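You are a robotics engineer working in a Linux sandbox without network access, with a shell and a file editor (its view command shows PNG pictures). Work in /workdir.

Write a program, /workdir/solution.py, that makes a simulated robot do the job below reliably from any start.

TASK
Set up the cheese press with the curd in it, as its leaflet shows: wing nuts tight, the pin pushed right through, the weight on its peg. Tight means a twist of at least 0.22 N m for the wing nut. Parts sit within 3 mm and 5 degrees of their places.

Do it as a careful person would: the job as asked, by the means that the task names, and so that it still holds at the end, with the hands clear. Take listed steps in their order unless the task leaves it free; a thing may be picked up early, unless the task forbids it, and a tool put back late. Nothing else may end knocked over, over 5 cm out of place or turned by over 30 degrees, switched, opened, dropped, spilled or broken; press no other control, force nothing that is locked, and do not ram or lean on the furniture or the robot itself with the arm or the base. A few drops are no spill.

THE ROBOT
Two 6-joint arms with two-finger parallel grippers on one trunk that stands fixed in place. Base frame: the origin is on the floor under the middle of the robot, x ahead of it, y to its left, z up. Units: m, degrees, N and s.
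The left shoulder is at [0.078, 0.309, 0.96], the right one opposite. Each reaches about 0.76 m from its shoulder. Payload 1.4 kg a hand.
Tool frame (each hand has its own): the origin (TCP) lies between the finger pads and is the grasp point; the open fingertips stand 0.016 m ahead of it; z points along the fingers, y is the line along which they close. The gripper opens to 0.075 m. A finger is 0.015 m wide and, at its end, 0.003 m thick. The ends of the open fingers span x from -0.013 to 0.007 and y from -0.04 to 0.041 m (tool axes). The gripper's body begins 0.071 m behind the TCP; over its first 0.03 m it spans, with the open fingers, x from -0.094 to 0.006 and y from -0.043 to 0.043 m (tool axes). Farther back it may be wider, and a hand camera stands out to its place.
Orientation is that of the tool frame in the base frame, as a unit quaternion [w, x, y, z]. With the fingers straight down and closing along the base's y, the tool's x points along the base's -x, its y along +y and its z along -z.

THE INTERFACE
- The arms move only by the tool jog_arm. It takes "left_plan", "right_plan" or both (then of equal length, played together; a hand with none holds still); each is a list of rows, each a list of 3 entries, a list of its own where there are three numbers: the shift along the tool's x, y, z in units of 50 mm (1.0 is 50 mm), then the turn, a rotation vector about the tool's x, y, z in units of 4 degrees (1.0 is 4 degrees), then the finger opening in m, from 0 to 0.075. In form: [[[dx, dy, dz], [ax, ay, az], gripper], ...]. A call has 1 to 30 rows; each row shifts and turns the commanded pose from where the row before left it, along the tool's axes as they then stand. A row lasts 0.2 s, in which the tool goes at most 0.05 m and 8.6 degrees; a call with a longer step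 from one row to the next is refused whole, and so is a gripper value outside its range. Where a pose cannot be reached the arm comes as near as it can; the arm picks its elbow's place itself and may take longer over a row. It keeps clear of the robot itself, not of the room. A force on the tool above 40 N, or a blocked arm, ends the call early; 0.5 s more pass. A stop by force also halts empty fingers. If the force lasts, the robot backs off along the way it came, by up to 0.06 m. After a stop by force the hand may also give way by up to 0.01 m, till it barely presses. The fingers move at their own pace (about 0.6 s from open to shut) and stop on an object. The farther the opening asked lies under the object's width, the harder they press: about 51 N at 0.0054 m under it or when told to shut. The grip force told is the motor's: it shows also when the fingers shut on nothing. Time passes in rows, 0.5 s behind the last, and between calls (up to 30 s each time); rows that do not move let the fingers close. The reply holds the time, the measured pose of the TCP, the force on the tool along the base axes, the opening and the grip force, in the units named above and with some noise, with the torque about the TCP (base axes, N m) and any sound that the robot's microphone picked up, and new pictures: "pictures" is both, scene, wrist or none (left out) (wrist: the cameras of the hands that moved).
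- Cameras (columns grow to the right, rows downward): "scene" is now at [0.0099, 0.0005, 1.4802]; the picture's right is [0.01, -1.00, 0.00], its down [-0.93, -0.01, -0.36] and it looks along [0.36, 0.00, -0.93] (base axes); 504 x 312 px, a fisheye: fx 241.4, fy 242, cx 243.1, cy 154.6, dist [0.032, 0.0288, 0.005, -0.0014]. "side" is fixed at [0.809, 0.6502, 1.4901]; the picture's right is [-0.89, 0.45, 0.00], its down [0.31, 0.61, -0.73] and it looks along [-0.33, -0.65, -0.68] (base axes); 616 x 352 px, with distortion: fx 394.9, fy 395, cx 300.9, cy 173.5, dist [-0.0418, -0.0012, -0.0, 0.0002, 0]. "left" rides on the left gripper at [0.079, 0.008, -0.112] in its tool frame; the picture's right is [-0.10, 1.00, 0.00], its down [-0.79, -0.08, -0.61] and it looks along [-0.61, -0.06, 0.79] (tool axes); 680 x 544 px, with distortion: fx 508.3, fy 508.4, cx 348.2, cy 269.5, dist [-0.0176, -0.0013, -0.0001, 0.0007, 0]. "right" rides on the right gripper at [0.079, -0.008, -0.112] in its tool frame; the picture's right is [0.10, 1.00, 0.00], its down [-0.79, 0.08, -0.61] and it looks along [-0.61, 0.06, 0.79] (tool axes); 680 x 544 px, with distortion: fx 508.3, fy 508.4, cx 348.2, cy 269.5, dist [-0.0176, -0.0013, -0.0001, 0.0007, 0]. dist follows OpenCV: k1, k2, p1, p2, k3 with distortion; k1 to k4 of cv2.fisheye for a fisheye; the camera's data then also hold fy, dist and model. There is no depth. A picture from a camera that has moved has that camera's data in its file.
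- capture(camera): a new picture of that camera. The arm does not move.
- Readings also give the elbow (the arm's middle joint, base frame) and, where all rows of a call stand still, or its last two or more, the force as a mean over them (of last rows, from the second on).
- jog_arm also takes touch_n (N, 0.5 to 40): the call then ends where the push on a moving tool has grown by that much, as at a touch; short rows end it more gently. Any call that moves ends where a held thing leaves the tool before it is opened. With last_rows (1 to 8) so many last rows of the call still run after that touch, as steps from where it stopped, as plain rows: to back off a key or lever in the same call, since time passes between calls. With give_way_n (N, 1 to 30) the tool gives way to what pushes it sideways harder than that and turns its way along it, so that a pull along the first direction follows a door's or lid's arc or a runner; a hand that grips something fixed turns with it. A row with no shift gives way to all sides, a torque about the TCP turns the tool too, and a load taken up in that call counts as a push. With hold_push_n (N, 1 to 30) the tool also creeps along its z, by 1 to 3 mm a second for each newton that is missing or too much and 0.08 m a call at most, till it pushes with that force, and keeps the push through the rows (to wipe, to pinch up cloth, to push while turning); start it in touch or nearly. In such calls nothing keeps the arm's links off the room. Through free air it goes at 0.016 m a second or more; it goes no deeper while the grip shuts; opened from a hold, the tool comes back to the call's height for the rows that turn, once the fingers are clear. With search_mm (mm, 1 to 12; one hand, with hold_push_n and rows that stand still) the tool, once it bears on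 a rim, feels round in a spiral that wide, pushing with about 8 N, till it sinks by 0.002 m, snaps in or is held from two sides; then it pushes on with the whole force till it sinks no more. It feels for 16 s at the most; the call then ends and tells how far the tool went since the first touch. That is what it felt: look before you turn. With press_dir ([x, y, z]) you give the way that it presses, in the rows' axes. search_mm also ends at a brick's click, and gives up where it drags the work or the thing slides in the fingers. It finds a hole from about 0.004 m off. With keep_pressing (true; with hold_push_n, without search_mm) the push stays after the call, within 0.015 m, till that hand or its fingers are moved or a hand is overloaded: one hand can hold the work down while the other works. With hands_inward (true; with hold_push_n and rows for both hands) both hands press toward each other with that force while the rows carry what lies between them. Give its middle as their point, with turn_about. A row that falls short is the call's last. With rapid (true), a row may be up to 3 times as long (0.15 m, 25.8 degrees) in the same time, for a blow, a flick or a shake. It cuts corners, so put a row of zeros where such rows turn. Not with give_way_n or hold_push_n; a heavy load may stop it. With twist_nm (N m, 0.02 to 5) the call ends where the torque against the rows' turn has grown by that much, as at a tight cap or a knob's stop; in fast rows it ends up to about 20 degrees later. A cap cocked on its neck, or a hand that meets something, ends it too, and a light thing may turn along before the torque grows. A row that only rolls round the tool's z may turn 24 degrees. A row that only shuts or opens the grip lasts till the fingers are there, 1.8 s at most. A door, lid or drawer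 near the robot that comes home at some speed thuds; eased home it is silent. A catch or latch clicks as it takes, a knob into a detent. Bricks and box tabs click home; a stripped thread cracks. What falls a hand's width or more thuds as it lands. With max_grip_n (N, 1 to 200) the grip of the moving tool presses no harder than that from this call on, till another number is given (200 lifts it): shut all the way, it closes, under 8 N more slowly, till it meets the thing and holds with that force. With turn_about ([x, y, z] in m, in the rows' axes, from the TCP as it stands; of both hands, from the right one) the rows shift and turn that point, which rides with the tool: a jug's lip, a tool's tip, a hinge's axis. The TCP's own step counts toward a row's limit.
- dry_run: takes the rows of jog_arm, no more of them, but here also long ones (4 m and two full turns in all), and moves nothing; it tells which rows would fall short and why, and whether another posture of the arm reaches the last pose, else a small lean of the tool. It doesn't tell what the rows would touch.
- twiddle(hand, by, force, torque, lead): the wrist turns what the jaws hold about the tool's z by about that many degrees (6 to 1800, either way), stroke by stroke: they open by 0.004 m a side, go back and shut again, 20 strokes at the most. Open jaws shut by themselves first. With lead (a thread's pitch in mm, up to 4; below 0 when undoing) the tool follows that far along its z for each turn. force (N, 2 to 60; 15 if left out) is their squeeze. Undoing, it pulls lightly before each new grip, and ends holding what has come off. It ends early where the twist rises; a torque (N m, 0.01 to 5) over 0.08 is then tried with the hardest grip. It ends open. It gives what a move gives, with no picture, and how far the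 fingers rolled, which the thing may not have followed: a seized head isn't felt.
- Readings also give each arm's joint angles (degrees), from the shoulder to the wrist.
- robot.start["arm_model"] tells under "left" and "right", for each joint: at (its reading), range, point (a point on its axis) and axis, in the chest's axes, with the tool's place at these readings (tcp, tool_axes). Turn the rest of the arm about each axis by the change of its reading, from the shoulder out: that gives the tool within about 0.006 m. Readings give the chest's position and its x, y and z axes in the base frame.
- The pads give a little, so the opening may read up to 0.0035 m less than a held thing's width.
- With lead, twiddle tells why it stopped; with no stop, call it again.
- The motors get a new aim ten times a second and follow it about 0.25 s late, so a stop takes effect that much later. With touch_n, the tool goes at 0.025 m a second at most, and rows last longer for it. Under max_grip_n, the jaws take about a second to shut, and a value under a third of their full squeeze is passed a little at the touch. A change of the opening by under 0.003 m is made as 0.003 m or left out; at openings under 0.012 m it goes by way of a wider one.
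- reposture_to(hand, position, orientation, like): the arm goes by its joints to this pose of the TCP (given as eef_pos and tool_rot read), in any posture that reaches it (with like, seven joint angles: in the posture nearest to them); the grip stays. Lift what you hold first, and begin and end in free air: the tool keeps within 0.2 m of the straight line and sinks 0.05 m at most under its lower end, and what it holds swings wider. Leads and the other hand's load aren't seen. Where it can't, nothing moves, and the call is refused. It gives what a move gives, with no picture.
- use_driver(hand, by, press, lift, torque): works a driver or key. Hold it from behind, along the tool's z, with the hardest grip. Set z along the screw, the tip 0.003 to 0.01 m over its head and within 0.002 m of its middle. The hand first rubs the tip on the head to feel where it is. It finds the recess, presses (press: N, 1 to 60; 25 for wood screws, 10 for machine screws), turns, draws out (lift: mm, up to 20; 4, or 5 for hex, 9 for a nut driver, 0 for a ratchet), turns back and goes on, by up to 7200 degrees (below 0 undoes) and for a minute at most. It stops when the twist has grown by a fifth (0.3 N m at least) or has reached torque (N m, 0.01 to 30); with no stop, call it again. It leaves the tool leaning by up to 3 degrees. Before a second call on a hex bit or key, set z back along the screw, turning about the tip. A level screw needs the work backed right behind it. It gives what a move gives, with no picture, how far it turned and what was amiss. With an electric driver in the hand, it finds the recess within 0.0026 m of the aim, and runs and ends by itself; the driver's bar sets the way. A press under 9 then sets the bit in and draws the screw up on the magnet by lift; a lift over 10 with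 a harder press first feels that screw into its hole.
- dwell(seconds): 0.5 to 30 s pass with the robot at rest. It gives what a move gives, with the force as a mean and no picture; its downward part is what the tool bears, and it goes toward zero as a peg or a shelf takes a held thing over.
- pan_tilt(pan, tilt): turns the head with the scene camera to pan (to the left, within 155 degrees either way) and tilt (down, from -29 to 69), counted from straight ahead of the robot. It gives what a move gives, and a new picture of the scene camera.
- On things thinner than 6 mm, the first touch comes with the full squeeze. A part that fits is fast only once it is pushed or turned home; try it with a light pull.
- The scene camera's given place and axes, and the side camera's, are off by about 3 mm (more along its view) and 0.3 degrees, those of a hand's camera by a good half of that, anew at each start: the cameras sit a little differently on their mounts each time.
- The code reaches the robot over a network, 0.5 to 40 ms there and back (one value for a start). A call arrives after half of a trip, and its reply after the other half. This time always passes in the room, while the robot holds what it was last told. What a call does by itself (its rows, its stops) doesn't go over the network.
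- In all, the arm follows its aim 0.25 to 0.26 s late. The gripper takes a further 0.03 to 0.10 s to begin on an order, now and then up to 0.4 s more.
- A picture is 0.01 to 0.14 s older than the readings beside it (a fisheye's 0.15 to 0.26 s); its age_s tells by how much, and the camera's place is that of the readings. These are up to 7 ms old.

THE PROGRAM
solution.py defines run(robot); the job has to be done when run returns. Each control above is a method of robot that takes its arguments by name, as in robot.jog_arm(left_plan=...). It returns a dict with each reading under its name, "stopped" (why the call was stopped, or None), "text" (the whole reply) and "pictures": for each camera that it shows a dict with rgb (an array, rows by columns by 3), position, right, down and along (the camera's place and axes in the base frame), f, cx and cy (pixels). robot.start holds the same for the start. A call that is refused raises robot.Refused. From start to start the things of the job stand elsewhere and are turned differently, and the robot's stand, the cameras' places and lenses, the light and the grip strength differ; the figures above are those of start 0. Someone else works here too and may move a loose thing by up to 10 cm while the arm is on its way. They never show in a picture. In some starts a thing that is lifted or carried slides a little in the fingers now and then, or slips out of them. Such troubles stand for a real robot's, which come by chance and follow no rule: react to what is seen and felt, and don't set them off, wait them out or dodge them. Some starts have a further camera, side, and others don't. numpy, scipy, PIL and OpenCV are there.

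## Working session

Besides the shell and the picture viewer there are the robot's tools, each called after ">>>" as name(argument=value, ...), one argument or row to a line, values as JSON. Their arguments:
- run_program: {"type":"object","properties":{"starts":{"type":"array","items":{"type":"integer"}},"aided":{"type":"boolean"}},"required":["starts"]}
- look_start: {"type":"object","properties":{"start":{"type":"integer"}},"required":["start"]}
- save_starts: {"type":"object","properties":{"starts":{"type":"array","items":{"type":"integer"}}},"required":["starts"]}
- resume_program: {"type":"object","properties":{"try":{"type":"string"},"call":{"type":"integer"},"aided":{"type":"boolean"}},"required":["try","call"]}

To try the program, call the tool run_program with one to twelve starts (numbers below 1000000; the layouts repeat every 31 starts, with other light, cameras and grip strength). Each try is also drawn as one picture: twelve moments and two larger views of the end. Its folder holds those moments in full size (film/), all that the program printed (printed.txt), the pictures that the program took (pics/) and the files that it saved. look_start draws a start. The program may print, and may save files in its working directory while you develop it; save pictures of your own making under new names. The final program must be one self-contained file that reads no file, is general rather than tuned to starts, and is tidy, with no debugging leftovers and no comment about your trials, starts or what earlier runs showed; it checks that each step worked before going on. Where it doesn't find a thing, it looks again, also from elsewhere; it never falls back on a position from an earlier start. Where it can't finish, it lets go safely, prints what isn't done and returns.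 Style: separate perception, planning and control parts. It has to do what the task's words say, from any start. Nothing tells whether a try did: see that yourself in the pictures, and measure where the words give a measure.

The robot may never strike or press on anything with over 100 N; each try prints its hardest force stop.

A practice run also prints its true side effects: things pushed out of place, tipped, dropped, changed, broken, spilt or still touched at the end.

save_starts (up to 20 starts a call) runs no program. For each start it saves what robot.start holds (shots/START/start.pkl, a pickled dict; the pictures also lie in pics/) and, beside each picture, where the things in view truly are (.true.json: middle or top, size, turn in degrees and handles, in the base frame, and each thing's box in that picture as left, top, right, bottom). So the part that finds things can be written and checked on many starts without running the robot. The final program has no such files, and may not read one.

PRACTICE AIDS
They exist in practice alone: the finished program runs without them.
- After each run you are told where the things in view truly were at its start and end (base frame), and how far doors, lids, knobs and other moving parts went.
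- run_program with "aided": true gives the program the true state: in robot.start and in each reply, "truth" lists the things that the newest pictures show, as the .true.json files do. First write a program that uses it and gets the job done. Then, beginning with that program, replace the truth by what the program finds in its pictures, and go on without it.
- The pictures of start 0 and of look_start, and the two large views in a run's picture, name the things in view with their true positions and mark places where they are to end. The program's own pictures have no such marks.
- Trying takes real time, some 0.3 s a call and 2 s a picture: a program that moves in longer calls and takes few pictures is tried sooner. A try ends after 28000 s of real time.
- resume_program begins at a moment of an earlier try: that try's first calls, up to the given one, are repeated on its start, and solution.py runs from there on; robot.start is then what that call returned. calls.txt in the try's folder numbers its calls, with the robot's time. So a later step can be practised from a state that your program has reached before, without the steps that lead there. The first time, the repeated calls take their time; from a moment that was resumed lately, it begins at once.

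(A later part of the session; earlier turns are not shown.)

View /workdir/tmp/a.png

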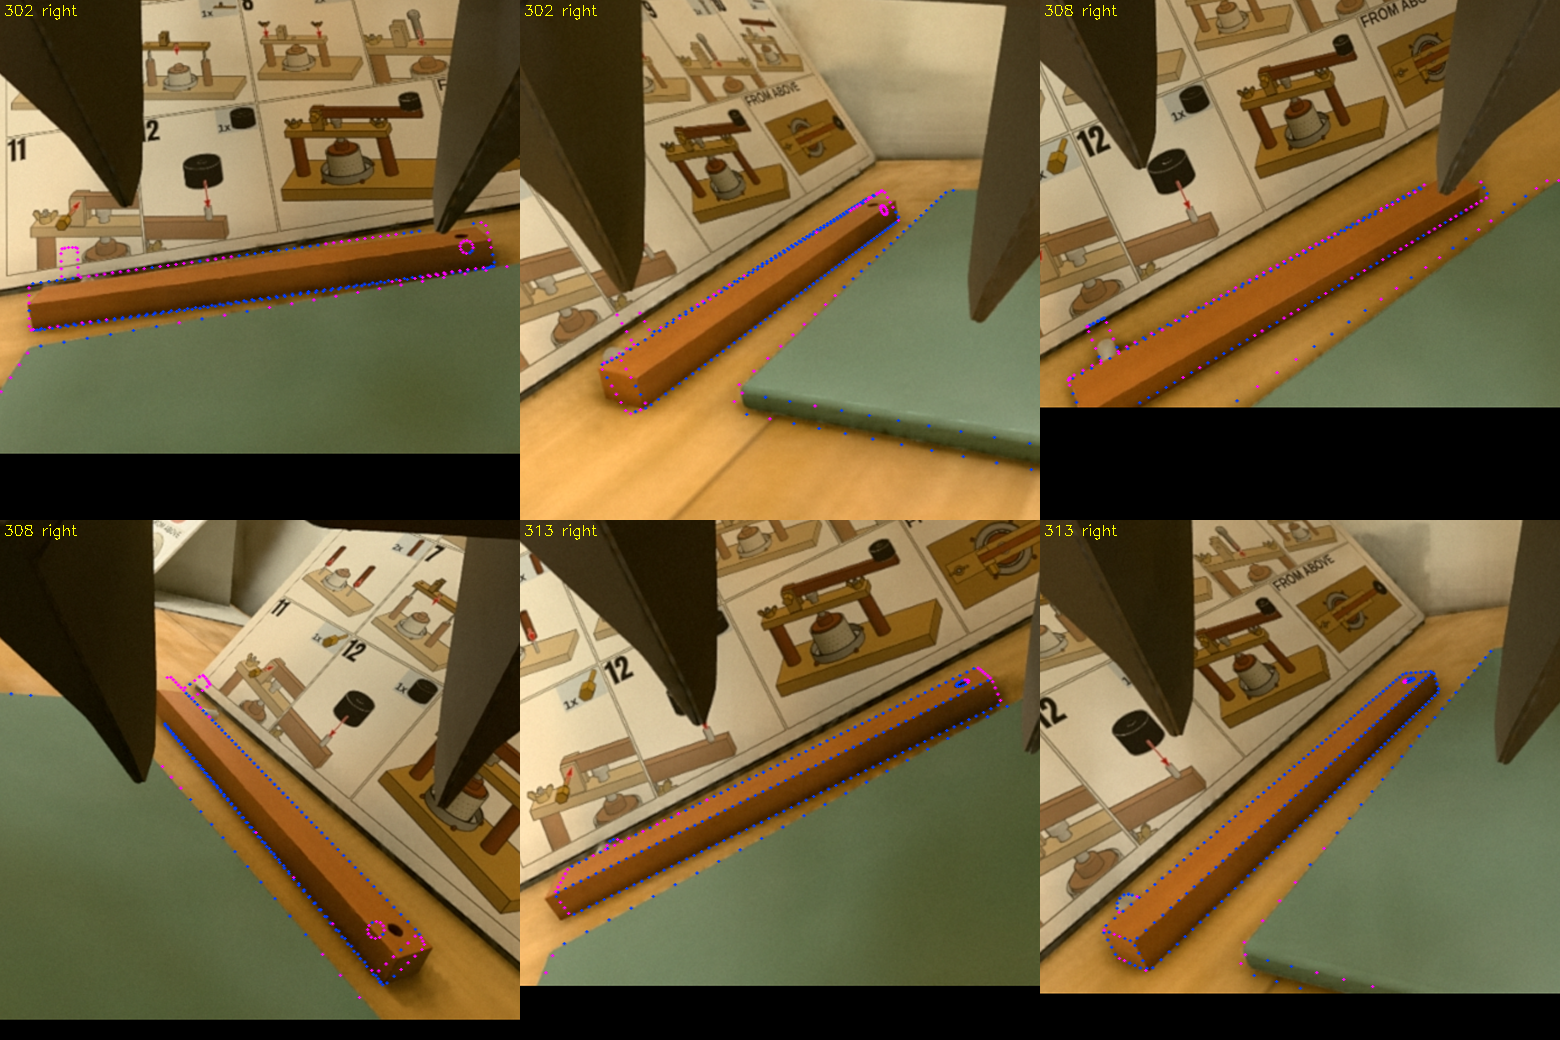

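```bash
cd /workdir && wc -l src/* && cat src/80*
```

```text
   288 src/00_head.py
   121 src/10_parts.py
    98 src/15_chain.py
   166 src/20_frames.py
   275 src/22_view.py
   307 src/24_search.py
   262 src/26_scene.py
   184 src/50_space.py
   657 src/52_moves.py
   325 src/70_rig.py
   568 src/80_hands.py
   219 src/90_job.py
  3470 total


class Hands:
    """What the two hands can do with the things of a scene."""

    PARK = np.array([-22, 4, 98, 75, 90, 0]) * DEG

    def __init__(self, robot):
        self.rig, self.docking = Rig(robot), None
        self.arms = self.rig.arms
        self.scene = Scene({hand: arm.limb for hand, arm in self.arms.items()})

    def space(self, arm, **options):
        return Space(self.scene, arm.hand, self.rig.postures(), **options)

    def partner(self, arm):
        return self.arms[other_than(arm.hand)]

    def move(self, arm, joints, close=()):
        """Goes round what is in the way, at a distance if there is room for that."""
        probes, ends = hand_probes(arm.opening or arm.gap, self.scene.held(arm.hand)), (arm.joints(), joints)
        if stops := self.space(arm).route(*ends, probes, (0.028, 0.018)):
            return self.rig.travel(arm, stops)
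        space, detours = self.space(arm, close=[*close, *self.nearby(arm, probes)]), []
        for _ in range(3):
            if stops := space.route(*ends, probes, detours=detours):
                return self.rig.travel(arm, stops)
            detours = [stop for end in ends for stop in space.detours(end, probes)]
        raise Trouble(f"the {arm.hand} arm finds no free way")

    def nearby(self, arm, probes):
        points = carry(arm.tool(), probes)
        return [thing for thing in self.scene.things if thing.parent not in HANDS
                and thing.shape.distance(carry(inverse(thing.pose()), points)).min() < 0.01]

    def park(self, *arms):
        for arm in arms or self.arms.values():
            if effort(arm.joints(), self.PARK) > 0.15:
                self.move(arm, self.PARK)

    def parked(self):
        """The postures of the arms when they are out of each other's way."""
        return {hand: Posture(arm.limb, self.PARK, 0, WIDE_OPEN) for hand, arm in self.arms.items()}

    # ---- Looking ----

    def look_round(self, count):
        """Pictures of the whole table from both hands, taken from above whatever may stand on it."""
        scene, views = self.scene, []
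        cells = np.pad(scene.cells(0.03), ((0, 0), (0, 1)), constant_values=TABLE_TOP + 0.02)
        middle = np.mean([board.middle()[1] for board in scene.all("board")])
        for hand, arm in self.arms.items():
            arm.opening = WIDE_OPEN
            own = cells[((cells[:, 1] - middle) * arm.limb.side > -0.12) & (cells[:, 0] < 0.77)]
            for joints in survey_postures(self.space(arm), self.rig.lenses[hand], own, arm.joints(), count, scene.rng):
                with contextlib.suppress(Trouble):
                    self.move(arm, joints)
                    views.append(self.rig.look(hand))
            self.park(arm)
        return views

    def watch(self, arm, points, eyes, distances, later=(), screens=()):
        """Takes the hand's camera to where it shows the points, across the way in which the eyes look."""
        probes = hand_probes(WIDE_OPEN)
        if self.space(arm).room(arm.joints()[None], probes)[0] < 0.02:
            self.park(arm)
        arm.opening, screens = WIDE_OPEN, [*screens, *self.partner(arm).posture.bodies()]
        for joints in viewpoints(self.space(arm, later=later), self.rig.lenses[arm.hand], points, screens, eyes,
                                 self.scene.rng, distances)[:10]:
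            if self.space(arm).route(arm.joints(), joints, probes, [0.018]):
                try:
                    self.move(arm, joints)
                    return True
                except Trouble:
                    self.park(arm)
        return False

    def looks(self, thing, radius):
        """Yields views of a thing and of this much room round it: from two sides, and then from three.

        The mould is not looked at from beside its wall, since that does not show which end is open.
        """
        middle, views = thing.middle(), []
        arm = min(self.arms.values(), key=lambda arm: (bool(self.scene.held(arm.hand)), norm(arm.chain.foot - middle)))
        self.park(self.partner(arm))
        points = np.vstack([carry(thing.pose(), at_most(thing.shape.sparse, 24)[0]),
                            middle + grid(*[both(radius / 2)] * 2, [0])])
        screens = [(t.shape, t.pose(self.rig.postures())) for t in self.scene.besides(thing) if t.kind != "board"]
        far = 0.2 + 0.6 * (radius + thing.shape.reach)
        eyes = 2 * list(middle + thing.pose()[:3, :2].T) if thing.kind == "mould" else []
        for count in range(3):
            if self.watch(arm, points, eyes, (far, far + 0.1), screens=screens):
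                views.append(self.rig.look(arm.hand))
                eyes.append(views[-1].pose()[:3, 3])
            if count and views:
                yield views

    def inspect(self, thing, radius):
        """Looks for a thing within a radius of where it was."""
        return any(self.scene.locate(thing, views, radius) > least
                   for views, least in zip(self.looks(thing, radius), (0.55, 0.4)))

    def examine(self, seat):
        """Looks whether a part that is not known to be elsewhere is in its seat.

        If it does not show, one that might be fast there is forgotten rather than pulled at.
        """
        scene = self.scene
        seat.thing = thing = Thing(seat.kind, seat.guesses[0], seat.spread)
        thing.assume(thing.guess, seat.spread, scene.all(seat.host)[0], seat.foci.mean(axis=0))
        if sum(other.kind == seat.kind for other in scene.besides(thing)) == COUNTS[seat.kind]:
            return False
        found = any(scene.discover(thing, seat.guesses, views)
                    for views in self.looks(thing.parent if seat.host == "lever" else thing, 0.04))
        if not found and seat.kind in ("nut", "pin"):
            scene.things = scene.besides(thing)
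        return found

    # ---- Taking and letting go ----

    def track(self, arm, thing):
        """Looks at a thing in front of the hand; False if it is no longer there."""
        views = [self.rig.look(arm.hand)]
        if thing.parent:
            self.scene.catch(*self.scene.all("base"), views, self.scene.press())
        return self.scene.catch(thing, views) > 0.33

    def reach_for(self, arm, thing, take):
        """Brings the open fingers round a thing; False if it is no longer where it was."""
        def tool():
            return thing.pose() @ take.take

        def miss(short):
            return norm(carry(arm.tool(), stroke.focus) - carry(stroke.before(tool(), short), stroke.focus))

        def there():
            return self.track(arm, thing) and (thing.parent or norm(thing.middle() - planned) < 0.016)

        if not self.scene.held(other_than(arm.hand)):
            self.park(self.partner(arm))
        arm.opening, planned = take.pinch.opening, thing.middle()
        self.move(arm, arm.reaching(tool() @ shift(-Z * BACK)), [thing])
        if not there():
            return False
        thing.recentre()
        stroke = Stroke(arm.chain, tool(), tool()[:3, 2], grid([0], both(arm.opening / 2), [FINGERTIP]), 0.028)
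        for allowed in np.linspace(2, 4, 8) * MM:
            self.rig.stroke(arm, stroke, tool(), stroke.length)
            if not there():
                return False
            if miss(stroke.length) < allowed + MM:
                near = allowed + max(take.pinch.width - 0.025, 0) / 20
                self.rig.stroke(arm, stroke, tool())
                if near < miss(0) < near + 0.003:
                    self.rig.settle(arm, tool())
                arrived = miss(0) < near
                if not self.track(arm, thing) or miss(0) < allowed + arrived * take.pinch.width / 15:
                    return True
                self.rig.glide(arm, stroke.before(tool(), BACK))
        raise Trouble(f"the fingers do not get round the {thing.kind}")

    def holds(self, arm):
        """Whether the hand's camera shows its part between the fingers."""
        thing = self.scene.held(arm.hand)
        return self.scene.catch(thing, [self.rig.look(arm.hand)], [thing]) > 0.25

    def seize(self, arm, thing, take):
        tool = arm.tool()
        self.rig.grip(arm, 0, SQUEEZE.get(thing.kind, 25))
        take.attach(thing, tool, arm.gap)

    def pick(self, thing, take):
        """Takes a thing and lifts it; False if it is no longer where it was."""
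        arm = self.arms[take.hand]
        self.scene.failed_takes.append(thing.pose() @ take.take)
        there = self.reach_for(arm, thing, take)
        if there:
            tool, lying = arm.tool(), thing.pose()
            self.seize(arm, thing, take)
            arm.burden = BURDEN.get(thing.kind, 0)
            self.rig.advance(arm, Z * BACK, 0.008)
            empty = arm.gap < take.pinch.width / 2 - 0.002
            if empty or not self.holds(arm) or carry(thing.local(), thing.pivot)[2] > 0.006:
                self.rig.glide(arm, shift(Z * 0.003) @ tool)
                thing.assume(lying, FREE)
                self.let_go(arm)
                raise Trouble(f"the {thing.kind} is not in the hand as it should be")
        self.scene.failed_takes.pop()
        return there

    def let_go(self, arm, in_air=False):
        """Eases the grip, opens the fingers a little and draws them back; what is to fall is let go at once."""
        width, arm.burden = arm.gap, 0
        if not in_air:
            self.rig.relax(arm)
        for spare in (0.003, 0.006, 0.009, 0.016) if width > 0.04 and not in_air else (0.016,):
            self.rig.grip(arm, min(WIDE_OPEN, width + spare))
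        self.rig.advance(arm, -0.035 * arm.tool()[:3, 2], 0.007)

    def put_down(self, arm, stage):
        thing = self.scene.held(arm.hand)
        costs = stage.table(self.space(arm, close=self.scene.press()), inverse(thing.local())[None], arm.gap)[0]
        if costs.min() == np.inf:
            raise Trouble(f"the {thing.kind} cannot be put down as it is held")
        pose = stage.poses[np.argmin(costs)]
        tool = shift(-Z * 0.002) @ pose @ inverse(thing.local())
        self.move(arm, arm.reaching(shift(Z * 0.032) @ tool), [thing])
        stroke = Stroke(arm.chain, tool, -Z, carry(thing.local(), thing.shape.middle)[None], 0.016)
        self.rig.stroke(arm, stroke, tool, stroke.length)
        self.scene.follow([self.rig.look(arm.hand)], [thing])
        self.rig.stroke(arm, stroke, shift(-Z * 0.002) @ pose @ inverse(thing.local()))
        thing.assume(pose, FREE)
        self.let_go(arm)

    def drag(self, base, take, way, after):
        """Pulls the base by a rod, unless it is no longer where it was."""
        arm = self.arms[take.hand]
        if not self.reach_for(arm, base, take):
            return
        self.rig.grip(arm, 0, SQUEEZE["base"])
        last = shift(way) @ arm.tool()
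        self.rig.haul(arm, arm.tool(), last, 5 * unit(way))
        base.assume(levelled(shift((arm.tool() - last)[:3, 3]) @ after), LEVEL)
        self.let_go(arm)

    def rake(self, thing, take, pull):
        """Draws a part nearer by its far edge, unless it is no longer where it was."""
        arm = self.arms[take.hand]
        if self.reach_for(arm, thing, take):
            tool = shift(-Z * (Raking.HOVER + 0.002)) @ arm.tool()
            self.rig.haul(arm, arm.tool(), tool, -2 * Z, 0.005)
            self.rig.haul(arm, tool, shift(pull) @ tool, -4.5 * Z, 0.005)
            self.rig.relax(arm)
            self.rig.advance(arm, Z * BACK)
            thing.assume(shift(pull / 2) @ thing.pose(), FREE)

    # ---- Fitting parts ----

    def dock(self, arm, seat):
        scene, seat.tried = self.scene, True
        self.docking = Docking(self.space(arm, close=scene.press()), scene.held(arm.hand), scene.all(seat.host)[0],
                               seat, arm.gap)
        return self.docking

    def present(self, arm, seat):
        """Brings the held part in front of its seat."""
        docking = self.dock(arm, seat)
        self.move(arm, arm.reaching(docking.tool(seat.depth + 0.02)), self.scene.press())
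        if not self.holds(arm):
            raise Trouble(f"the {docking.thing.kind} has slipped")
        self.rig.glide(arm, docking.tool(seat.depth + 0.015))
        self.attend(arm)
        self.cross_check(arm)

    def attend(self, arm, *earlier):
        """Brings the other hand's camera to where it sees the part meet its fit, but not as in the earlier views."""
        scene, docking, postures, watcher = self.scene, self.docking, self.rig.postures(), self.partner(arm)
        last = docking.tool(docking.drop)
        later = np.nan_to_num(arm.chain.solve(np.array([last, last @ shift(-Z * 0.035)])))
        screens = [(t.shape, t.pose(postures)) for t in scene.press() + [docking.thing]]
        eyes = [arm.limb.camera.pose(postures)[:3, 3]] + 2 * [view.pose()[:3, 3] for view in earlier]
        for last_try in (False, False, True):
            watching = self.watch(watcher, docking.sights(scene.press()), eyes, (0.22, 0.48), later, screens)
            docking.eyes = HANDS if watching else [arm.hand]
            with contextlib.suppress(() if last_try else Trouble):
                return self.measure(14)
            eyes.append(watcher.limb.camera.pose(self.rig.postures())[:3, 3])

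    def cross_check(self, arm):
        """Watches the part from a second side, since one camera cannot tell how far off it is."""
        watcher = self.partner(arm)
        if watcher.hand in self.docking.eyes:
            earlier = self.rig.look(watcher.hand)
            self.attend(arm, earlier)
            self.scene.triangulate(self.docking.thing, earlier, [self.rig.look(hand) for hand in self.docking.eyes])

    def measure(self, reach=8):
        """Looks how the held part stands to its seat."""
        scene, thing = self.scene, self.docking.thing
        views = [self.rig.look(hand) for hand in self.docking.eyes]
        things, doubts = scene.press() + [thing], scene.shifting(self.docking.host) + [thing]
        scene.follow(views, doubts, things, (reach, reach // 2))
        for doubted in doubts:
            if scene.catch(doubted, views, things) < (0.45 if doubted.kind == "base" else 0.22):
                raise Trouble(f"the {doubted.kind} is not where it should be")
        scene.follow(views, things, things, (3, 3))
        return self.docking.errors(self.rig.postures())

    def enter(self, arm):
        """Lines the part up in front of its fit and makes the stroke that brings it in.

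        A canted part lands to one side, and is slid across till its lower edge meets the wall of the fit.
        """
        def tool():
            return shift(docking.trim) @ docking.tool(max(seat.depth - seat.entry, docking.drop - 0.5 * MM))

        docking, seat = self.docking, self.docking.seat
        stroke = Stroke(arm.chain, tool(), -docking.way(), carry(docking.thing.local(), seat.foci), seat.entry + 0.011)
        self.rig.stroke(arm, stroke, tool(), seat.entry + 0.011)
        self.measure()
        for allowed in np.linspace(1, 1.8, 4) * MM + norm(docking.trim):
            self.rig.stroke(arm, stroke, tool(), seat.entry + 0.007)
            if self.measure()[1] < allowed:
                break
        side = docking.low_side()
        landing = shift(-side * 0.003) @ tool()
        self.rig.stroke(arm, stroke, landing)
        if seat.cant:
            self.rig.haul(arm, landing, shift(side * 0.007) @ landing, 1.3 * side + seat.push * stroke.way, MM)
        elif seat.push:
            self.rig.scrub(arm, tool(), stroke.focus, stroke.way, seat.push)

    def sink(self, arm):
        """Works the part along its fit for as long as it goes, only a little at a time till it is surely in."""
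        docking, depth = self.docking, self.docking.seat.depth
        last, (lift, aside, _) = depth + 0.5 * MM, self.measure()
        while docking.drop + 0.0015 < lift < last - MM and aside < docking.leeway(lift, 0.003):
            bite, size = (0.06, 1) if lift < depth - 0.004 else (0.007, 0.8)
            self.rig.ease(arm, docking.tool(lift), docking.tool(max(docking.drop - 0.003, lift - bite)), 0.003, size)
            last, (lift, aside, _) = lift, self.measure()
        return lift, aside

    def insert(self, arm):
        """Brings the part in, as far as it is to go before it is let go."""
        depth, end = self.docking.seat.depth, self.docking.drop
        for count, allowed in enumerate(np.linspace(1.8, 3, 8) * MM):
            if count in (2, 5):
                self.cross_check(arm)
            self.enter(arm)
            lift, aside = self.sink(arm)
            if lift < end + np.clip((depth - end) / 5, 0.002, 0.006) and aside < self.docking.leeway(lift, allowed):
                return
            self.docking.missed(self.rig.postures(), self.scene.rng)
            self.back_out(arm)
        raise Trouble(f"the {self.docking.thing.kind} does not go into its place")

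    def back_out(self, arm):
        docking, depth = self.docking, self.docking.seat.depth
        if docking.thing.kind == "pin" and docking.errors(self.rig.postures())[0] < depth - 0.003:
            self.wriggle(arm, depth)
        lift, aside, _ = docking.errors(self.rig.postures())
        if lift < depth + 0.01 and aside < 0.02:
            self.rig.advance(arm, docking.way() * (depth + 0.012 - lift))

    def leave(self, arm):
        """Lets go of a part in its seat, and looks whether it stays there."""
        docking, self.docking = self.docking, None
        docking.settle(self.rig.postures())
        try:
            self.let_go(arm, docking.drop > 0)
        except Trouble:
            self.park(self.partner(arm), arm)
        if not self.scene.confirm(docking.thing, [self.rig.look(hand) for hand in docking.eyes]):
            raise Trouble(f"the {docking.thing.kind} does not sit well")
        docking.seat.thing = docking.thing

    # ---- The curd ----

    def peer(self, arm, curd):
        """Looks down into the mould; tells the ways from the curd to the mould's axis and to that of the press."""
        scene, mould, (base,) = self.scene, curd.parent, self.scene.all("base")
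        rim = carry(mould.pose() @ symmetries("mould"), np.array([27, 0, 36]) * MM)
        if self.watch(arm, rim, [], (0.19, 0.27), screens=[(mould.shape, mould.pose())]):
            views = [self.rig.look(arm.hand)]
            scene.catch(base, views, scene.press())
            scene.follow(views, [base, mould.parent, mould], scene.press())
            scene.catch(curd, views, scene.press())
        return ([mould.middle(), carry(base.pose(), X * PRESS_AXIS * MM)] - curd.middle()) * [1, 1, 0]

    def nudge(self, curd, take, vector):
        """Slides the curd by its top."""
        arm, tool = self.arms[take.hand], curd.pose() @ take.take
        arm.opening = take.pinch.opening
        lowest = carry(tool, hand_probes(arm.opening)).min(axis=0)
        tool = shift(Z * (carry(curd.pose(), take.pinch.point) - lowest)) @ tool
        self.move(arm, arm.reaching(shift(Z * 0.04) @ tool), self.scene.press())
        stroke = Stroke(arm.chain, tool, -Z, Z[None] * FINGERTIP, 0.016)
        for short in (stroke.length, 0.004):
            self.rig.stroke(arm, stroke, tool, short)
        self.rig.rub(arm, tool, vector)
        self.rig.advance(arm, Z * 0.035)

    # ---- The pin ----

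    def twist_pin(self, arm, push, plans=()):
        """Twists the pin to and fro under a push, while the other arm follows its plan, and looks where it has got to.

        Held by two corners of its head, the pin may roll onto two flats, which narrows the gap of the fingers.
        """
        docking, pin = self.docking, self.docking.thing
        lift = docking.errors(self.rig.postures())[0]
        rows = arm.wriggle_rows(docking.tool(lift), docking.pose(lift)[:3, 3], -push * docking.way())
        self.rig.send({arm: rows, **dict(plans)})
        if abs(pin.local()[1, 0]) > 0.95 and arm.gap < 0.016:
            pin.assume(pin.local() @ turn(Z * 30 * DEG), ROLLED, arm.hand, pin.pivot)
        return self.measure()

    def wriggle(self, arm, end):
        """Twists the pin along its tight fit to a lift, or as far as it goes; a plain push would shove the press.

        Tells the last lift at which the pin has been seen in line with its hole.
        """
        lift, aside, _ = self.measure()
        sense, lifts = 1 if end < self.docking.seat.depth else -1, [np.inf]
        while aside < np.interp(self.docking.seat.depth - lift, [0.001, 0.004], [0.002, 0.004]):
            lifts.append(lift)
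            if sense * (lift - end) < 0 or len(lifts) > 4 and sense * (lifts[-4] - lift) < MM:
                break
            lift, aside, _ = self.twist_pin(arm, sense * PIN_PUSH)
        self.rig.relax(arm)
        return lifts[-1]

    def start_pin(self, arm):
        """Brings the pin through the first cheek of the fork, up to the lever."""
        for count in range(8):
            if count in (2, 5):
                self.cross_check(arm)
            self.enter(arm)
            if self.wriggle(arm, AT_LEVER) < self.docking.seat.depth - 0.004:
                return
            self.docking.missed(self.rig.postures(), self.scene.rng)
            self.back_out(arm)
        raise Trouble("the pin does not find the hole in the fork")

    def thread_lever(self, arm):
        """The other hand holds the lever level, and shifts it to and fro till the pin finds its hole."""
        def level(shifts):
            lowered = shift(np.outer(shifts, X) - Z * MM) @ turn(-Y * 1.2 * DEG, seat.foci[0])
            return bridge.pose() @ seat.pose @ lowered @ inverse(lever.local())

        helper, (lever,), bridge = self.partner(arm), self.scene.all("lever"), self.docking.host
        seat = seat_of("lever")
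        take = Levelling(self.scene, self.rig.postures(), helper.hand).best(arm.joints())
        if not self.reach_for(helper, lever, take):
            raise Trouble("the lever is not in its fork")
        try:
            self.rig.grip(helper, 0, 10)
            lever.assume(inverse(helper.tool()) @ lever.pose(), spread_of(0.6, 0.3), helper.hand, seat.foci[0])
            self.scene.follow([self.rig.look(helper.hand)], [lever])
            for sweep in np.minimum(np.arange(7) * 0.75, 3) * MM:
                self.rig.settle(helper, level([0])[0])
                centres = helper.centres(level(sweep * np.sin(np.linspace(0, 2 * np.pi, 24))))
                if self.twist_pin(arm, PIN_PUSH, {helper: helper.hum_rows(centres, 0.9)})[0] < IN_LEVER:
                    break
        finally:
            threaded = self.docking.errors(self.rig.postures())[0] < IN_LEVER
            lever.assume(seat.pose if threaded else seat.tipping @ seat.pose, PINNED if threaded else seat.spread,
                         bridge, seat.foci[0])
            self.let_go(helper)

    def work_pin(self, arm):
        """Works the pin on through the lever and into the second cheek, as far as that goes well."""
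        with contextlib.suppress(Trouble):
            for _ in range(3):
                if self.docking.errors(self.rig.postures())[0] > IN_LEVER:
                    with contextlib.suppress(Trouble):
                        self.thread_lever(arm)
                    self.attend(arm)
                if self.wriggle(arm, IN_CHEEK) < IN_SPAN:
                    break

    def insert_pin(self, arm):
        pin = self.docking.thing
        pin.assume(pin.local(), spread_of(0.7, [0.6, 2, 0.6]), arm.hand, pin.pivot)
        self.start_pin(arm)
        pin.assume(pin.local(), spread_of(0.7, [0.6, 1, 0.6]), arm.hand, pin.pivot)
        self.work_pin(arm)

    def resume_pin(self, seat, take):
        """Takes a pin that still stands far out of the fork by its head again, and works it on."""
        arm, pin = self.arms[take.hand], seat.thing
        if self.reach_for(arm, pin, take):
            self.seize(arm, pin, take)
            pin.assume(pin.local(), spread_of(0.7, 0.6), arm.hand, pin.pivot)
            try:
                self.dock(arm, seat)
                self.attend(arm)
                self.work_pin(arm)
            finally:
                self.docking = None
                pin.assume(pin.pose(self.rig.postures()), LOCATED)
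                self.let_go(arm)

    def squeeze_pin(self, seat, take):
        """Presses the pin home between the fingers, which puts no load on the press."""
        arm, bridge, lift = self.arms[take.hand], seat.thing.parent, seat.lift()
        if self.reach_for(arm, bridge, take):
            tool = arm.tool()
            try:
                self.rig.grip(arm, take.pinch.width + 0.002, 200)
                for closed in np.arange(0.002, lift + 0.011, 0.004):
                    arm.opening = take.pinch.width - closed
                    self.rig.glide(arm, shift(bridge.pose()[:3, 1] * min(closed - 0.002, lift) / 2) @ tool)
            finally:
                bridge.assume(seat_of("bridge").pose, SEATED, bridge.parent, bridge.pivot)
                self.let_go(arm)

    # ---- The wing nuts ----

    def screw(self, nut, take, angle):
        """One stroke on a nut; True once it is down on the bridge and tight."""
        arm, rig = self.arms[take.hand], self.rig
        if not self.reach_for(arm, nut, take):
            raise Trouble("the nut is not on its rod")
        rig.grip(arm, 0, 200 if by_tips(take) and thread_left(nut) < LAST_TURN else 20)
        if arm.gap < take.pinch.width - 0.006:
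            self.let_go(arm)
            return False
        start, gap, axis = arm.tool(), thread_left(nut), pose_of(nut.parent.pose()[:3, :3], nut.pose()[:3, 3])
        tight = rig.wind(arm, axis, angle, (7.4 if gap > LAST_TURN else 3.5) * DEG, 0.2) and gap < 2 * LAST_TURN
        if tight:
            rig.grip(arm, 0, 200)
            rig.relax(arm)
            tight = rig.wind(arm, axis, 18 * DEG, 0.8 * DEG, FIRM_TWIST)
        turned = -rotation_vector(arm.tool() @ inverse(start))[2]
        turned = (turned + np.pi / 2) % (2 * np.pi) - np.pi / 2
        sunk = turned * PITCH * MM / (2 * np.pi)
        nut.assume(nut.local() @ shift(-Z * sunk) @ turn(-Z * turned), ON_THREAD, nut.parent)
        self.let_go(arm)
        self.track(arm, nut)
        return tight

    # ---- The weight ----

    def swing_lever(self, weight, take, vector):
        """Takes the weight's load off the lever, and shifts both sideways."""
        arm, lever = self.arms[take.hand], weight.parent
        if self.reach_for(arm, weight, take):
            tool = shift(vector + Z * MM) @ arm.tool() @ shift(Y * carry(inverse(arm.tool()), weight.middle()))
            try:
                self.rig.grip(arm, 0, SQUEEZE["weight"])
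                arm.burden = BURDEN["weight"]
                self.rig.ease(arm, arm.tool(), tool, MM, 1.2)
                self.rig.ease(arm, tool, shift((tool - arm.tool())[:3, 3] * [0.8, 0.8, 0]) @ tool, MM, 1.2)
            finally:
                lever.assume(seat_of("lever").pose, PINNED, lever.parent, lever.pivot)
                self.let_go(arm)

    # ---- After a mishap ----

    def disengage(self):
        """Takes the hands away from whatever they touch; a part that is still held stays in its hand."""
        for arm in sorted(self.arms.values(), key=lambda arm: bool(self.scene.held(arm.hand))):
            thing = self.scene.held(arm.hand)
            with contextlib.suppress(Trouble):
                if thing and not self.holds(arm) and arm.gap < 0.003:
                    self.scene.things.remove(thing)
                    self.let_go(arm)
                elif thing and self.docking:
                    self.docking.eyes = [arm.hand]
                    self.back_out(arm)
                elif not thing and not arm.opening:
                    self.let_go(arm)
            with contextlib.suppress(Trouble):
                self.park(arm)
        self.docking = None
        self.park()

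    def unload(self, arm):
        """Puts the held part on a free place: as it should stand if that can be done, else as it is held."""
        thing = self.scene.held(arm.hand)
        mover = Mover(self.scene, self.rig.postures(), thing)
        try:
            self.put_down(arm, mover.staging())
        except Trouble:
            if not thing.parent:
                raise
            self.put_down(arm, mover.as_held())
```

```bash
cd /workdir && cat src/70*
```

```text
# ======================================================================================
# Control
# ======================================================================================

class Friction:
    """By how much each joint's command has to pass its aim: a droop, and a lead the way it is heading."""

    def __init__(self):
        self.value = np.array([[0, -0.2, -0.2, 0, 0, 0], [0.43, 1.1, 1.05, 0.8, 0.82, 0.88]]).T * DEG
        self.doubt = np.tile(np.diag([0.3, 0.2]) ** 2, (6, 1, 1))

    def wander(self, share):
        self.doubt += min(share, 1) * np.diag([0.2, 0.07]) ** 2

    def learn(self, heading, lag, noise):
        """Takes in what the joints lag behind after a move, or after a hum without heading; noise is in degrees."""
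        self.wander(0.08)
        rows = np.c_[np.abs(heading) if heading.any() else np.ones(6), heading]
        spread = (self.doubt @ rows[..., None])[..., 0]
        gain = spread / (np.sum(spread * rows, axis=1) + noise ** 2)[:, None]
        self.value += gain * np.clip(lag, -1.5 * DEG, 1.5 * DEG)[:, None]
        self.doubt -= gain[:, :, None] * spread[:, None]

    def droop(self):
        return self.value[:, 0]

    def lead(self):
        return self.value[:, 1].clip(0.15 * DEG, 2.2 * DEG)


class Stroke:
    """The last stretch to a pose of the tool.

    Friction lets a joint that hardly moves stop anywhere. So the hand turns a little while its foci
    go straight along the way: then every joint keeps moving, and the stroke ends alike each time.
    """

    LEAST = np.array([0.6, 1.4, 1.4, 1.1, 1.1, 1.1]) * DEG
    TURNS = grid(*[np.linspace(-4, 4, 13) * DEG] * 3)

    def __init__(self, chain, tool, way, foci, length):
        self.way, self.focus, self.length, self.turn = way, foci.mean(axis=0), length, self.TURNS
        last, first, farthest = (chain.solve(self.before(tool, length * count)) for count in range(3))
        aside = norm(np.cross(np.cross(self.TURNS[:, None], spin(tool, foci - self.focus)), way)).max(axis=1)
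        moves = np.minimum(np.abs(last - first), np.sign(last - first) * (first - farthest))
        costs = (np.sum(np.clip(1 - moves / self.LEAST, 0, 1.3) ** 2, axis=1) + (aside / 0.003) ** 2
                 + (norm(self.TURNS) / (14 * DEG)) ** 2 + 9 * (chain.spare(farthest) < 2 * DEG))
        self.turn = self.TURNS[np.argmin(np.nan_to_num(costs, nan=np.inf))]

    def before(self, tool, distance):
        """The tool's pose that far before the end."""
        return shift(-self.way * distance) @ turn(-self.turn * distance / self.length, carry(tool, self.focus)) @ tool


class Arm:
    """Turns wanted joint angles into rows.

    Friction keeps each joint behind its command, so the command leads by that much. A hum shakes the
    joints free of it, which lets a part find its own way along a fit.
    """

    STIFFNESS = np.array([80, 80, 80, 10, 10, 10.0])
    HUM = np.array([2.7, 2.4, -2.2, -2.7, 2.8, 2.7])

    def __init__(self, start, hand):
        self.hand, self.limb, self.friction = hand, Limb(start, hand), Friction()
        self.chain, self.reckoned = self.limb.chain, self.limb.reckoned
        self.heading, self.play = np.zeros(6), np.zeros(6)
        self.opening, self.burden, self.posture = WIDE_OPEN, 0, None
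        self.note(start)
        self.rest_command()

    def note(self, reading):
        read = self.reckoned.solve(read_tool(reading, self.hand))
        told = np.array(reading[self.hand + "_joint angles"])[Chain.JOINTS] * DEG
        read = read if np.abs(read - told).max() < DEG else told
        last, self.gap = self.posture, reading[self.hand + "_finger_gap"]
        self.posture = Posture(self.limb, read, self.play, self.gap)
        if last:
            error, moved = self.posture.error, effort(last.read, read)
            error.centre = last.error.centre * np.exp(-(moved / 0.8) ** 2)
            error.value = error.centre + (last.error.value - last.error.centre) * np.exp(-moved / 1.5)
            self.friction.wander(moved)

    def rest_command(self):
        """After a stop the robot's command is where the arm stands."""
        self.command = self.posture.read.copy()
        self.command_pose = self.reckoned.tool(self.command)

    def joints(self):
        return self.posture.joints()

    def tool(self):
        return self.posture.pose()

    def reaching(self, tools):
        joints = self.chain.solve(tools)
        if np.min(self.chain.spare(joints)) < -2 * DEG:
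            raise Trouble(f"the {self.hand} arm does not reach")
        return joints

    def as_far_as(self, tools, spare):
        """Postures for a run of poses, up to the first that leaves the joints less than this to spare."""
        path = self.chain.solve(tools)
        return path[np.logical_and.accumulate(self.chain.spare(path) > spare)]

    def line(self, first, last, step):
        """Postures a step apart on the hand's straight way from one pose to another."""
        length = max(norm((last - first)[:3, 3]), 0.1 * norm(rotation_vector(last @ inverse(first))))
        return self.reaching(between(first, last, np.linspace(0, 1, int(length / step) + 2)[1:]))

    def exerting(self, joints, force, at, torque=(0, 0, 0)):
        """The extra lead with which the arm exerts a force at a point, and a torque."""
        return self.chain.screws(joints).T @ np.r_[force, np.cross(at, force) + torque] / self.STIFFNESS

    def command_for(self, joints, heading):
        """The command that brings the joints to these true angles, each heading this way or standing."""
        self.heading, self.play = heading, np.where(heading, heading, self.play)
        bend = self.limb.bend(joints - self.joints() + self.posture.read, self.play)
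        self.aim = joints - bend - self.posture.error.value
        return (self.aim + self.friction.droop() + self.friction.lead() * heading
                + self.exerting(joints, Z * self.burden, self.chain.tool(joints)[:3, 3]))

    def rows_to(self, command, least=1):
        """Rows from the present command to a new one."""
        command, count = command.clip(*(self.chain.limits + [0.01, -0.01]).T), least
        while True:
            poses = self.reckoned.tool(np.linspace(self.command, command, count + 1))
            poses[0] = self.command_pose
            steps = inverse(poses[:-1]) @ poses[1:]
            shifts, turns = steps[:, :3, 3], rotation_vector(steps)
            size = max(norm(shifts).max() / 0.048, norm(turns).max() / (8.3 * DEG))
            if size <= 1:
                break
            count = max(count + 1, int(count * size))
        self.command, self.command_pose = command, poses[-1]
        return [[(s / 0.05).tolist(), (t / (4 * DEG)).tolist(), self.opening] for s, t in zip(shifts, turns)]

    def glide_rows(self, path, extras=None):
        """Rows through true joint angles; extras are added to the lead."""
        rows, reached = [], self.joints()
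        for joints, extra in zip(path, np.zeros(len(path)) if extras is None else extras):
            moving = np.abs(joints - reached) > 0.08 * DEG
            rows += self.rows_to(self.command_for(joints, np.sign(joints - reached) * moving) + extra)
            reached = np.where(moving, joints, reached)
        return rows + self.still(1)

    def stroke_rows(self, first, last):
        """Rows that bring the joints to rest at one posture and then, all together, to another."""
        heading = np.sign(last - first)
        rows = self.glide_rows([first]) + self.rows_to(self.command_for(first, heading))
        return rows + self.rows_to(self.command_for(last, heading), 3) + self.still(2)

    def centres(self, tools):
        """The commands about which the arm hums to be at these poses."""
        self.play = np.zeros(6)
        return np.array([self.command_for(joints, np.zeros(6)) for joints in self.reaching(tools)])

    def hum_rows(self, centres, size, to_come=0):
        """Rows that shake about each command in turn; that fades unless there are more beats to come."""
        beats = to_come + np.arange(len(centres))[::-1]
        shakes = np.outer(np.minimum(size, 0.45 + 0.11 * beats) * (-1) ** beats, self.HUM * self.friction.lead())
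        return [row for command in (*(centres + shakes), centres[-1]) for row in self.rows_to(command)]

    def wriggle_rows(self, tool, centre, force):
        """Rows that keep up a force at a point while the hand twists to and fro about the force's line."""
        angles = 15 * DEG * np.tile([0.5, 1, 0.5, 0, -0.5, -1, -0.5, 0], 3)
        path = self.reaching(turn(unit(force) * angles[:, None], centre) @ tool)
        return self.glide_rows(path, [self.exerting(joints, force, centre) for joints in path])

    def scrub_rows(self, joints, heading, focus, way, push, sideways):
        """Rows that keep pushing along the way while a sideways force of these sizes goes round."""
        across = unit(np.cross(way, Z if abs(way[2]) < 0.7 else X))
        sides = rotation(way * np.arange(len(sideways))[:, None] * 60 * DEG) @ across
        forces = push * way + sideways[:, None] * sides
        command = self.command_for(joints, heading * [0, 1, 1, 0, 0, 0])
        return [row for force in forces for row in self.rows_to(command + self.exerting(joints, force, focus))]

    def learn(self, noise):
        """To be called after a move through free air."""
        self.friction.learn(self.heading, self.aim - self.posture.read, noise)

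    def still(self, count):
        return [[[0, 0, 0], [0, 0, 0], self.opening]] * count


class Rig:
    """The robot's calls, with the latest readings kept in the arms."""

    def __init__(self, robot):
        self.robot, self.reading = robot, robot.start
        self.arms = {hand: Arm(robot.start, hand) for hand in HANDS}
        self.lenses = {hand: Lens(robot.start["pictures"][hand]) for hand in HANDS}

    def postures(self):
        return {hand: arm.posture for hand, arm in self.arms.items()}

    def note(self, reading):
        self.reading = reading
        for arm in self.arms.values():
            arm.note(reading)

    def send(self, plans, may_stop=False, **options):
        """Plays the rows of one arm, or of both together; tells why the robot ended them early, if it did."""
        count = max(map(len, plans.values()))
        plans = {arm: rows + arm.still(count - len(rows)) for arm, rows in plans.items()}
        for first in range(0, count, 30):
            call = {arm.hand + "_plan": rows[first:first + 30] for arm, rows in plans.items()}
            try:
                self.note(self.robot.jog_arm(**call, pictures="none", **options))
                reason = self.reading["stopped"] or "out of reach" in self.reading["text"] and "out of reach"
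            except self.robot.Refused as refusal:
                reason = str(refusal)
            if reason:
                for arm in plans:
                    arm.rest_command()
                    self.anchor(arm)
                if not may_stop:
                    raise Trouble(f"a move was stopped: {reason}")
                return reason
        return ""

    def anchor(self, arm):
        """Rows only tell steps. This gives the robot the pose itself from which the next ones are meant to start."""
        x, y, z, w = Rotation.from_matrix(arm.command_pose[:3, :3]).as_quat()
        joints = np.insert(arm.command / DEG, 2, 0)
        with contextlib.suppress(self.robot.Refused):
            self.note(self.robot.reposture_to(hand=arm.hand, position=arm.command_pose[:3, 3].tolist(),
                                              orientation=[w, x, y, z], like=joints.tolist()))

    def ease(self, arm, first, last, step=0.003, size=1.0):
        """A straight move that gives way to a light touch."""
        shares = np.r_[np.linspace(0, 1, len(arm.line(first, last, step)) + 1)[1:], np.ones(7)]
        centres = arm.centres(between(first, last, shares))
        for beats in np.array_split(np.arange(len(shares)), 1 + (len(shares) - 1) // 28):
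            self.send({arm: arm.hum_rows(centres[beats], size, len(shares) - 1 - beats[-1])})

    def settle(self, arm, tool):
        """A short and exact move through free air."""
        for _ in range(3):
            self.ease(arm, arm.tool(), tool, 0.003, 1.2)
            arm.learn(0.15)
            if norm((arm.tool() - tool)[:3, 3]) < MM:
                break

    def travel(self, arm, stops):
        """A long move through free air, which slows down at its end."""
        last = stops[-2] if len(stops) > 1 else arm.joints()
        ease = min(0.5, 0.04 / (effort(last, stops[-1]) + 1e-9))
        self.send({arm: arm.glide_rows([*stops[:-1], stops[-1] + (last - stops[-1]) * ease, stops[-1]])})
        if np.abs(arm.friction.droop() + arm.aim - arm.posture.read)[:3].max() > 1.2 * DEG:
            self.anchor(arm)
            arm.friction.wander(1)
        arm.learn(0.5)

    def glide(self, arm, tool, step=0.008):
        """A straight move of the hand."""
        self.send({arm: arm.glide_rows(arm.line(arm.tool(), tool, step)) + arm.still(1)})

    def haul(self, arm, first, last, force, step=0.008):
        """A straight move that keeps up a force."""
        path = arm.line(first, last, step)
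        extras = [arm.exerting(joints, force, arm.chain.tool(joints)[:3, 3]) for joints in path]
        self.send({arm: arm.glide_rows(path, extras) + arm.still(1)}, may_stop=True)

    def advance(self, arm, vector, step=0.005):
        """Shifts the hand by a vector, or as much of it as the arm reaches."""
        tools = shift(np.linspace(0, vector, int(norm(vector) / step) + 2)[1:]) @ arm.tool()
        self.send({arm: arm.glide_rows(arm.as_far_as(tools, -2 * DEG)) + arm.still(1)})

    def stroke(self, arm, stroke, tool, short=0):
        """Makes the stroke to a pose, or rehearses it in free air, ending this far short of the pose."""
        run_up = np.array([stroke.before(tool, short + distance) for distance in np.linspace(0, stroke.length, 6)])
        last = arm.reaching(run_up[0])
        self.send({arm: arm.stroke_rows(arm.as_far_as(run_up, -2 * DEG)[-1], last)})
        if short:
            arm.learn(0.1)

    def scrub(self, arm, tool, focus, way, push):
        """Rubs a part round on the rim that it has met, so that it slips into the fit."""
        self.send({arm: arm.scrub_rows(arm.reaching(tool), arm.heading, carry(tool, focus), way, push,
                                      np.linspace(0.9, 1.3, 12))})

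    def rub(self, arm, tool, vector):
        """Rests the fingertips lightly on a thing, and pulls more and more till they have shifted by the vector."""
        def bear(joints, heading, pull):
            extra = arm.exerting(joints, pull * unit(vector) - 1.7 * Z, carry(tool, Z * FINGERTIP))
            self.send({arm: arm.rows_to(arm.command_for(joints, heading) + extra, 2) + arm.still(1)})
            return carry(arm.tool(), Z * FINGERTIP) @ unit(vector)

        first = bear(arm.reaching(tool), arm.heading, 0)
        aim = arm.reaching(shift(vector) @ arm.tool())
        towards = np.clip((aim - arm.joints()) / (0.1 * DEG), -1, 1)
        for newtons in np.arange(0.2, 2.6, 0.15):
            if bear(aim, towards, newtons) - first > norm(vector) + 0.8 * MM:
                break
        self.relax(arm)

    def wind(self, arm, axis, angle, step, twist):
        """Turns the hand clockwise about an axis, following a thread; True if it meets this twist on the way."""
        centre, way = axis[:3, 3], -axis[:3, 2]
        turns = way * np.linspace(0, angle, int(angle / step) + 2)[1:, None]
        path = arm.as_far_as(shift(turns * PITCH * MM / (2 * np.pi)) @ turn(turns, centre) @ arm.tool(), 2 * DEG)
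        rows = arm.glide_rows(path, [arm.exerting(joints, way, centre) for joints in path])
        return "torque" in self.send({arm: rows}, may_stop=True, twist_nm=twist)

    def grip(self, arm, opening, force=None):
        arm.opening = opening
        self.send({arm: arm.still(3)}, **({"max_grip_n": force} if force else {}))

    def relax(self, arm):
        """Stops pressing on what the hand touches."""
        self.send({arm: arm.rows_to(arm.command_for(arm.joints(), np.zeros(6)))})

    def look(self, hand):
        picture = self.robot.capture(camera=hand)["pictures"][hand]
        return View(picture, self.arms[hand].limb.camera, self.postures())

    def look_from_head(self, pan, tilt):
        self.note(self.robot.pan_tilt(pan=pan, tilt=tilt))
        self.note(self.robot.dwell(seconds=0.5))
        picture = self.robot.capture(camera="scene")["pictures"]["scene"]
        return View(picture, Frame(read_camera(picture), spread_of(4, 0.35)), self.postures())
```

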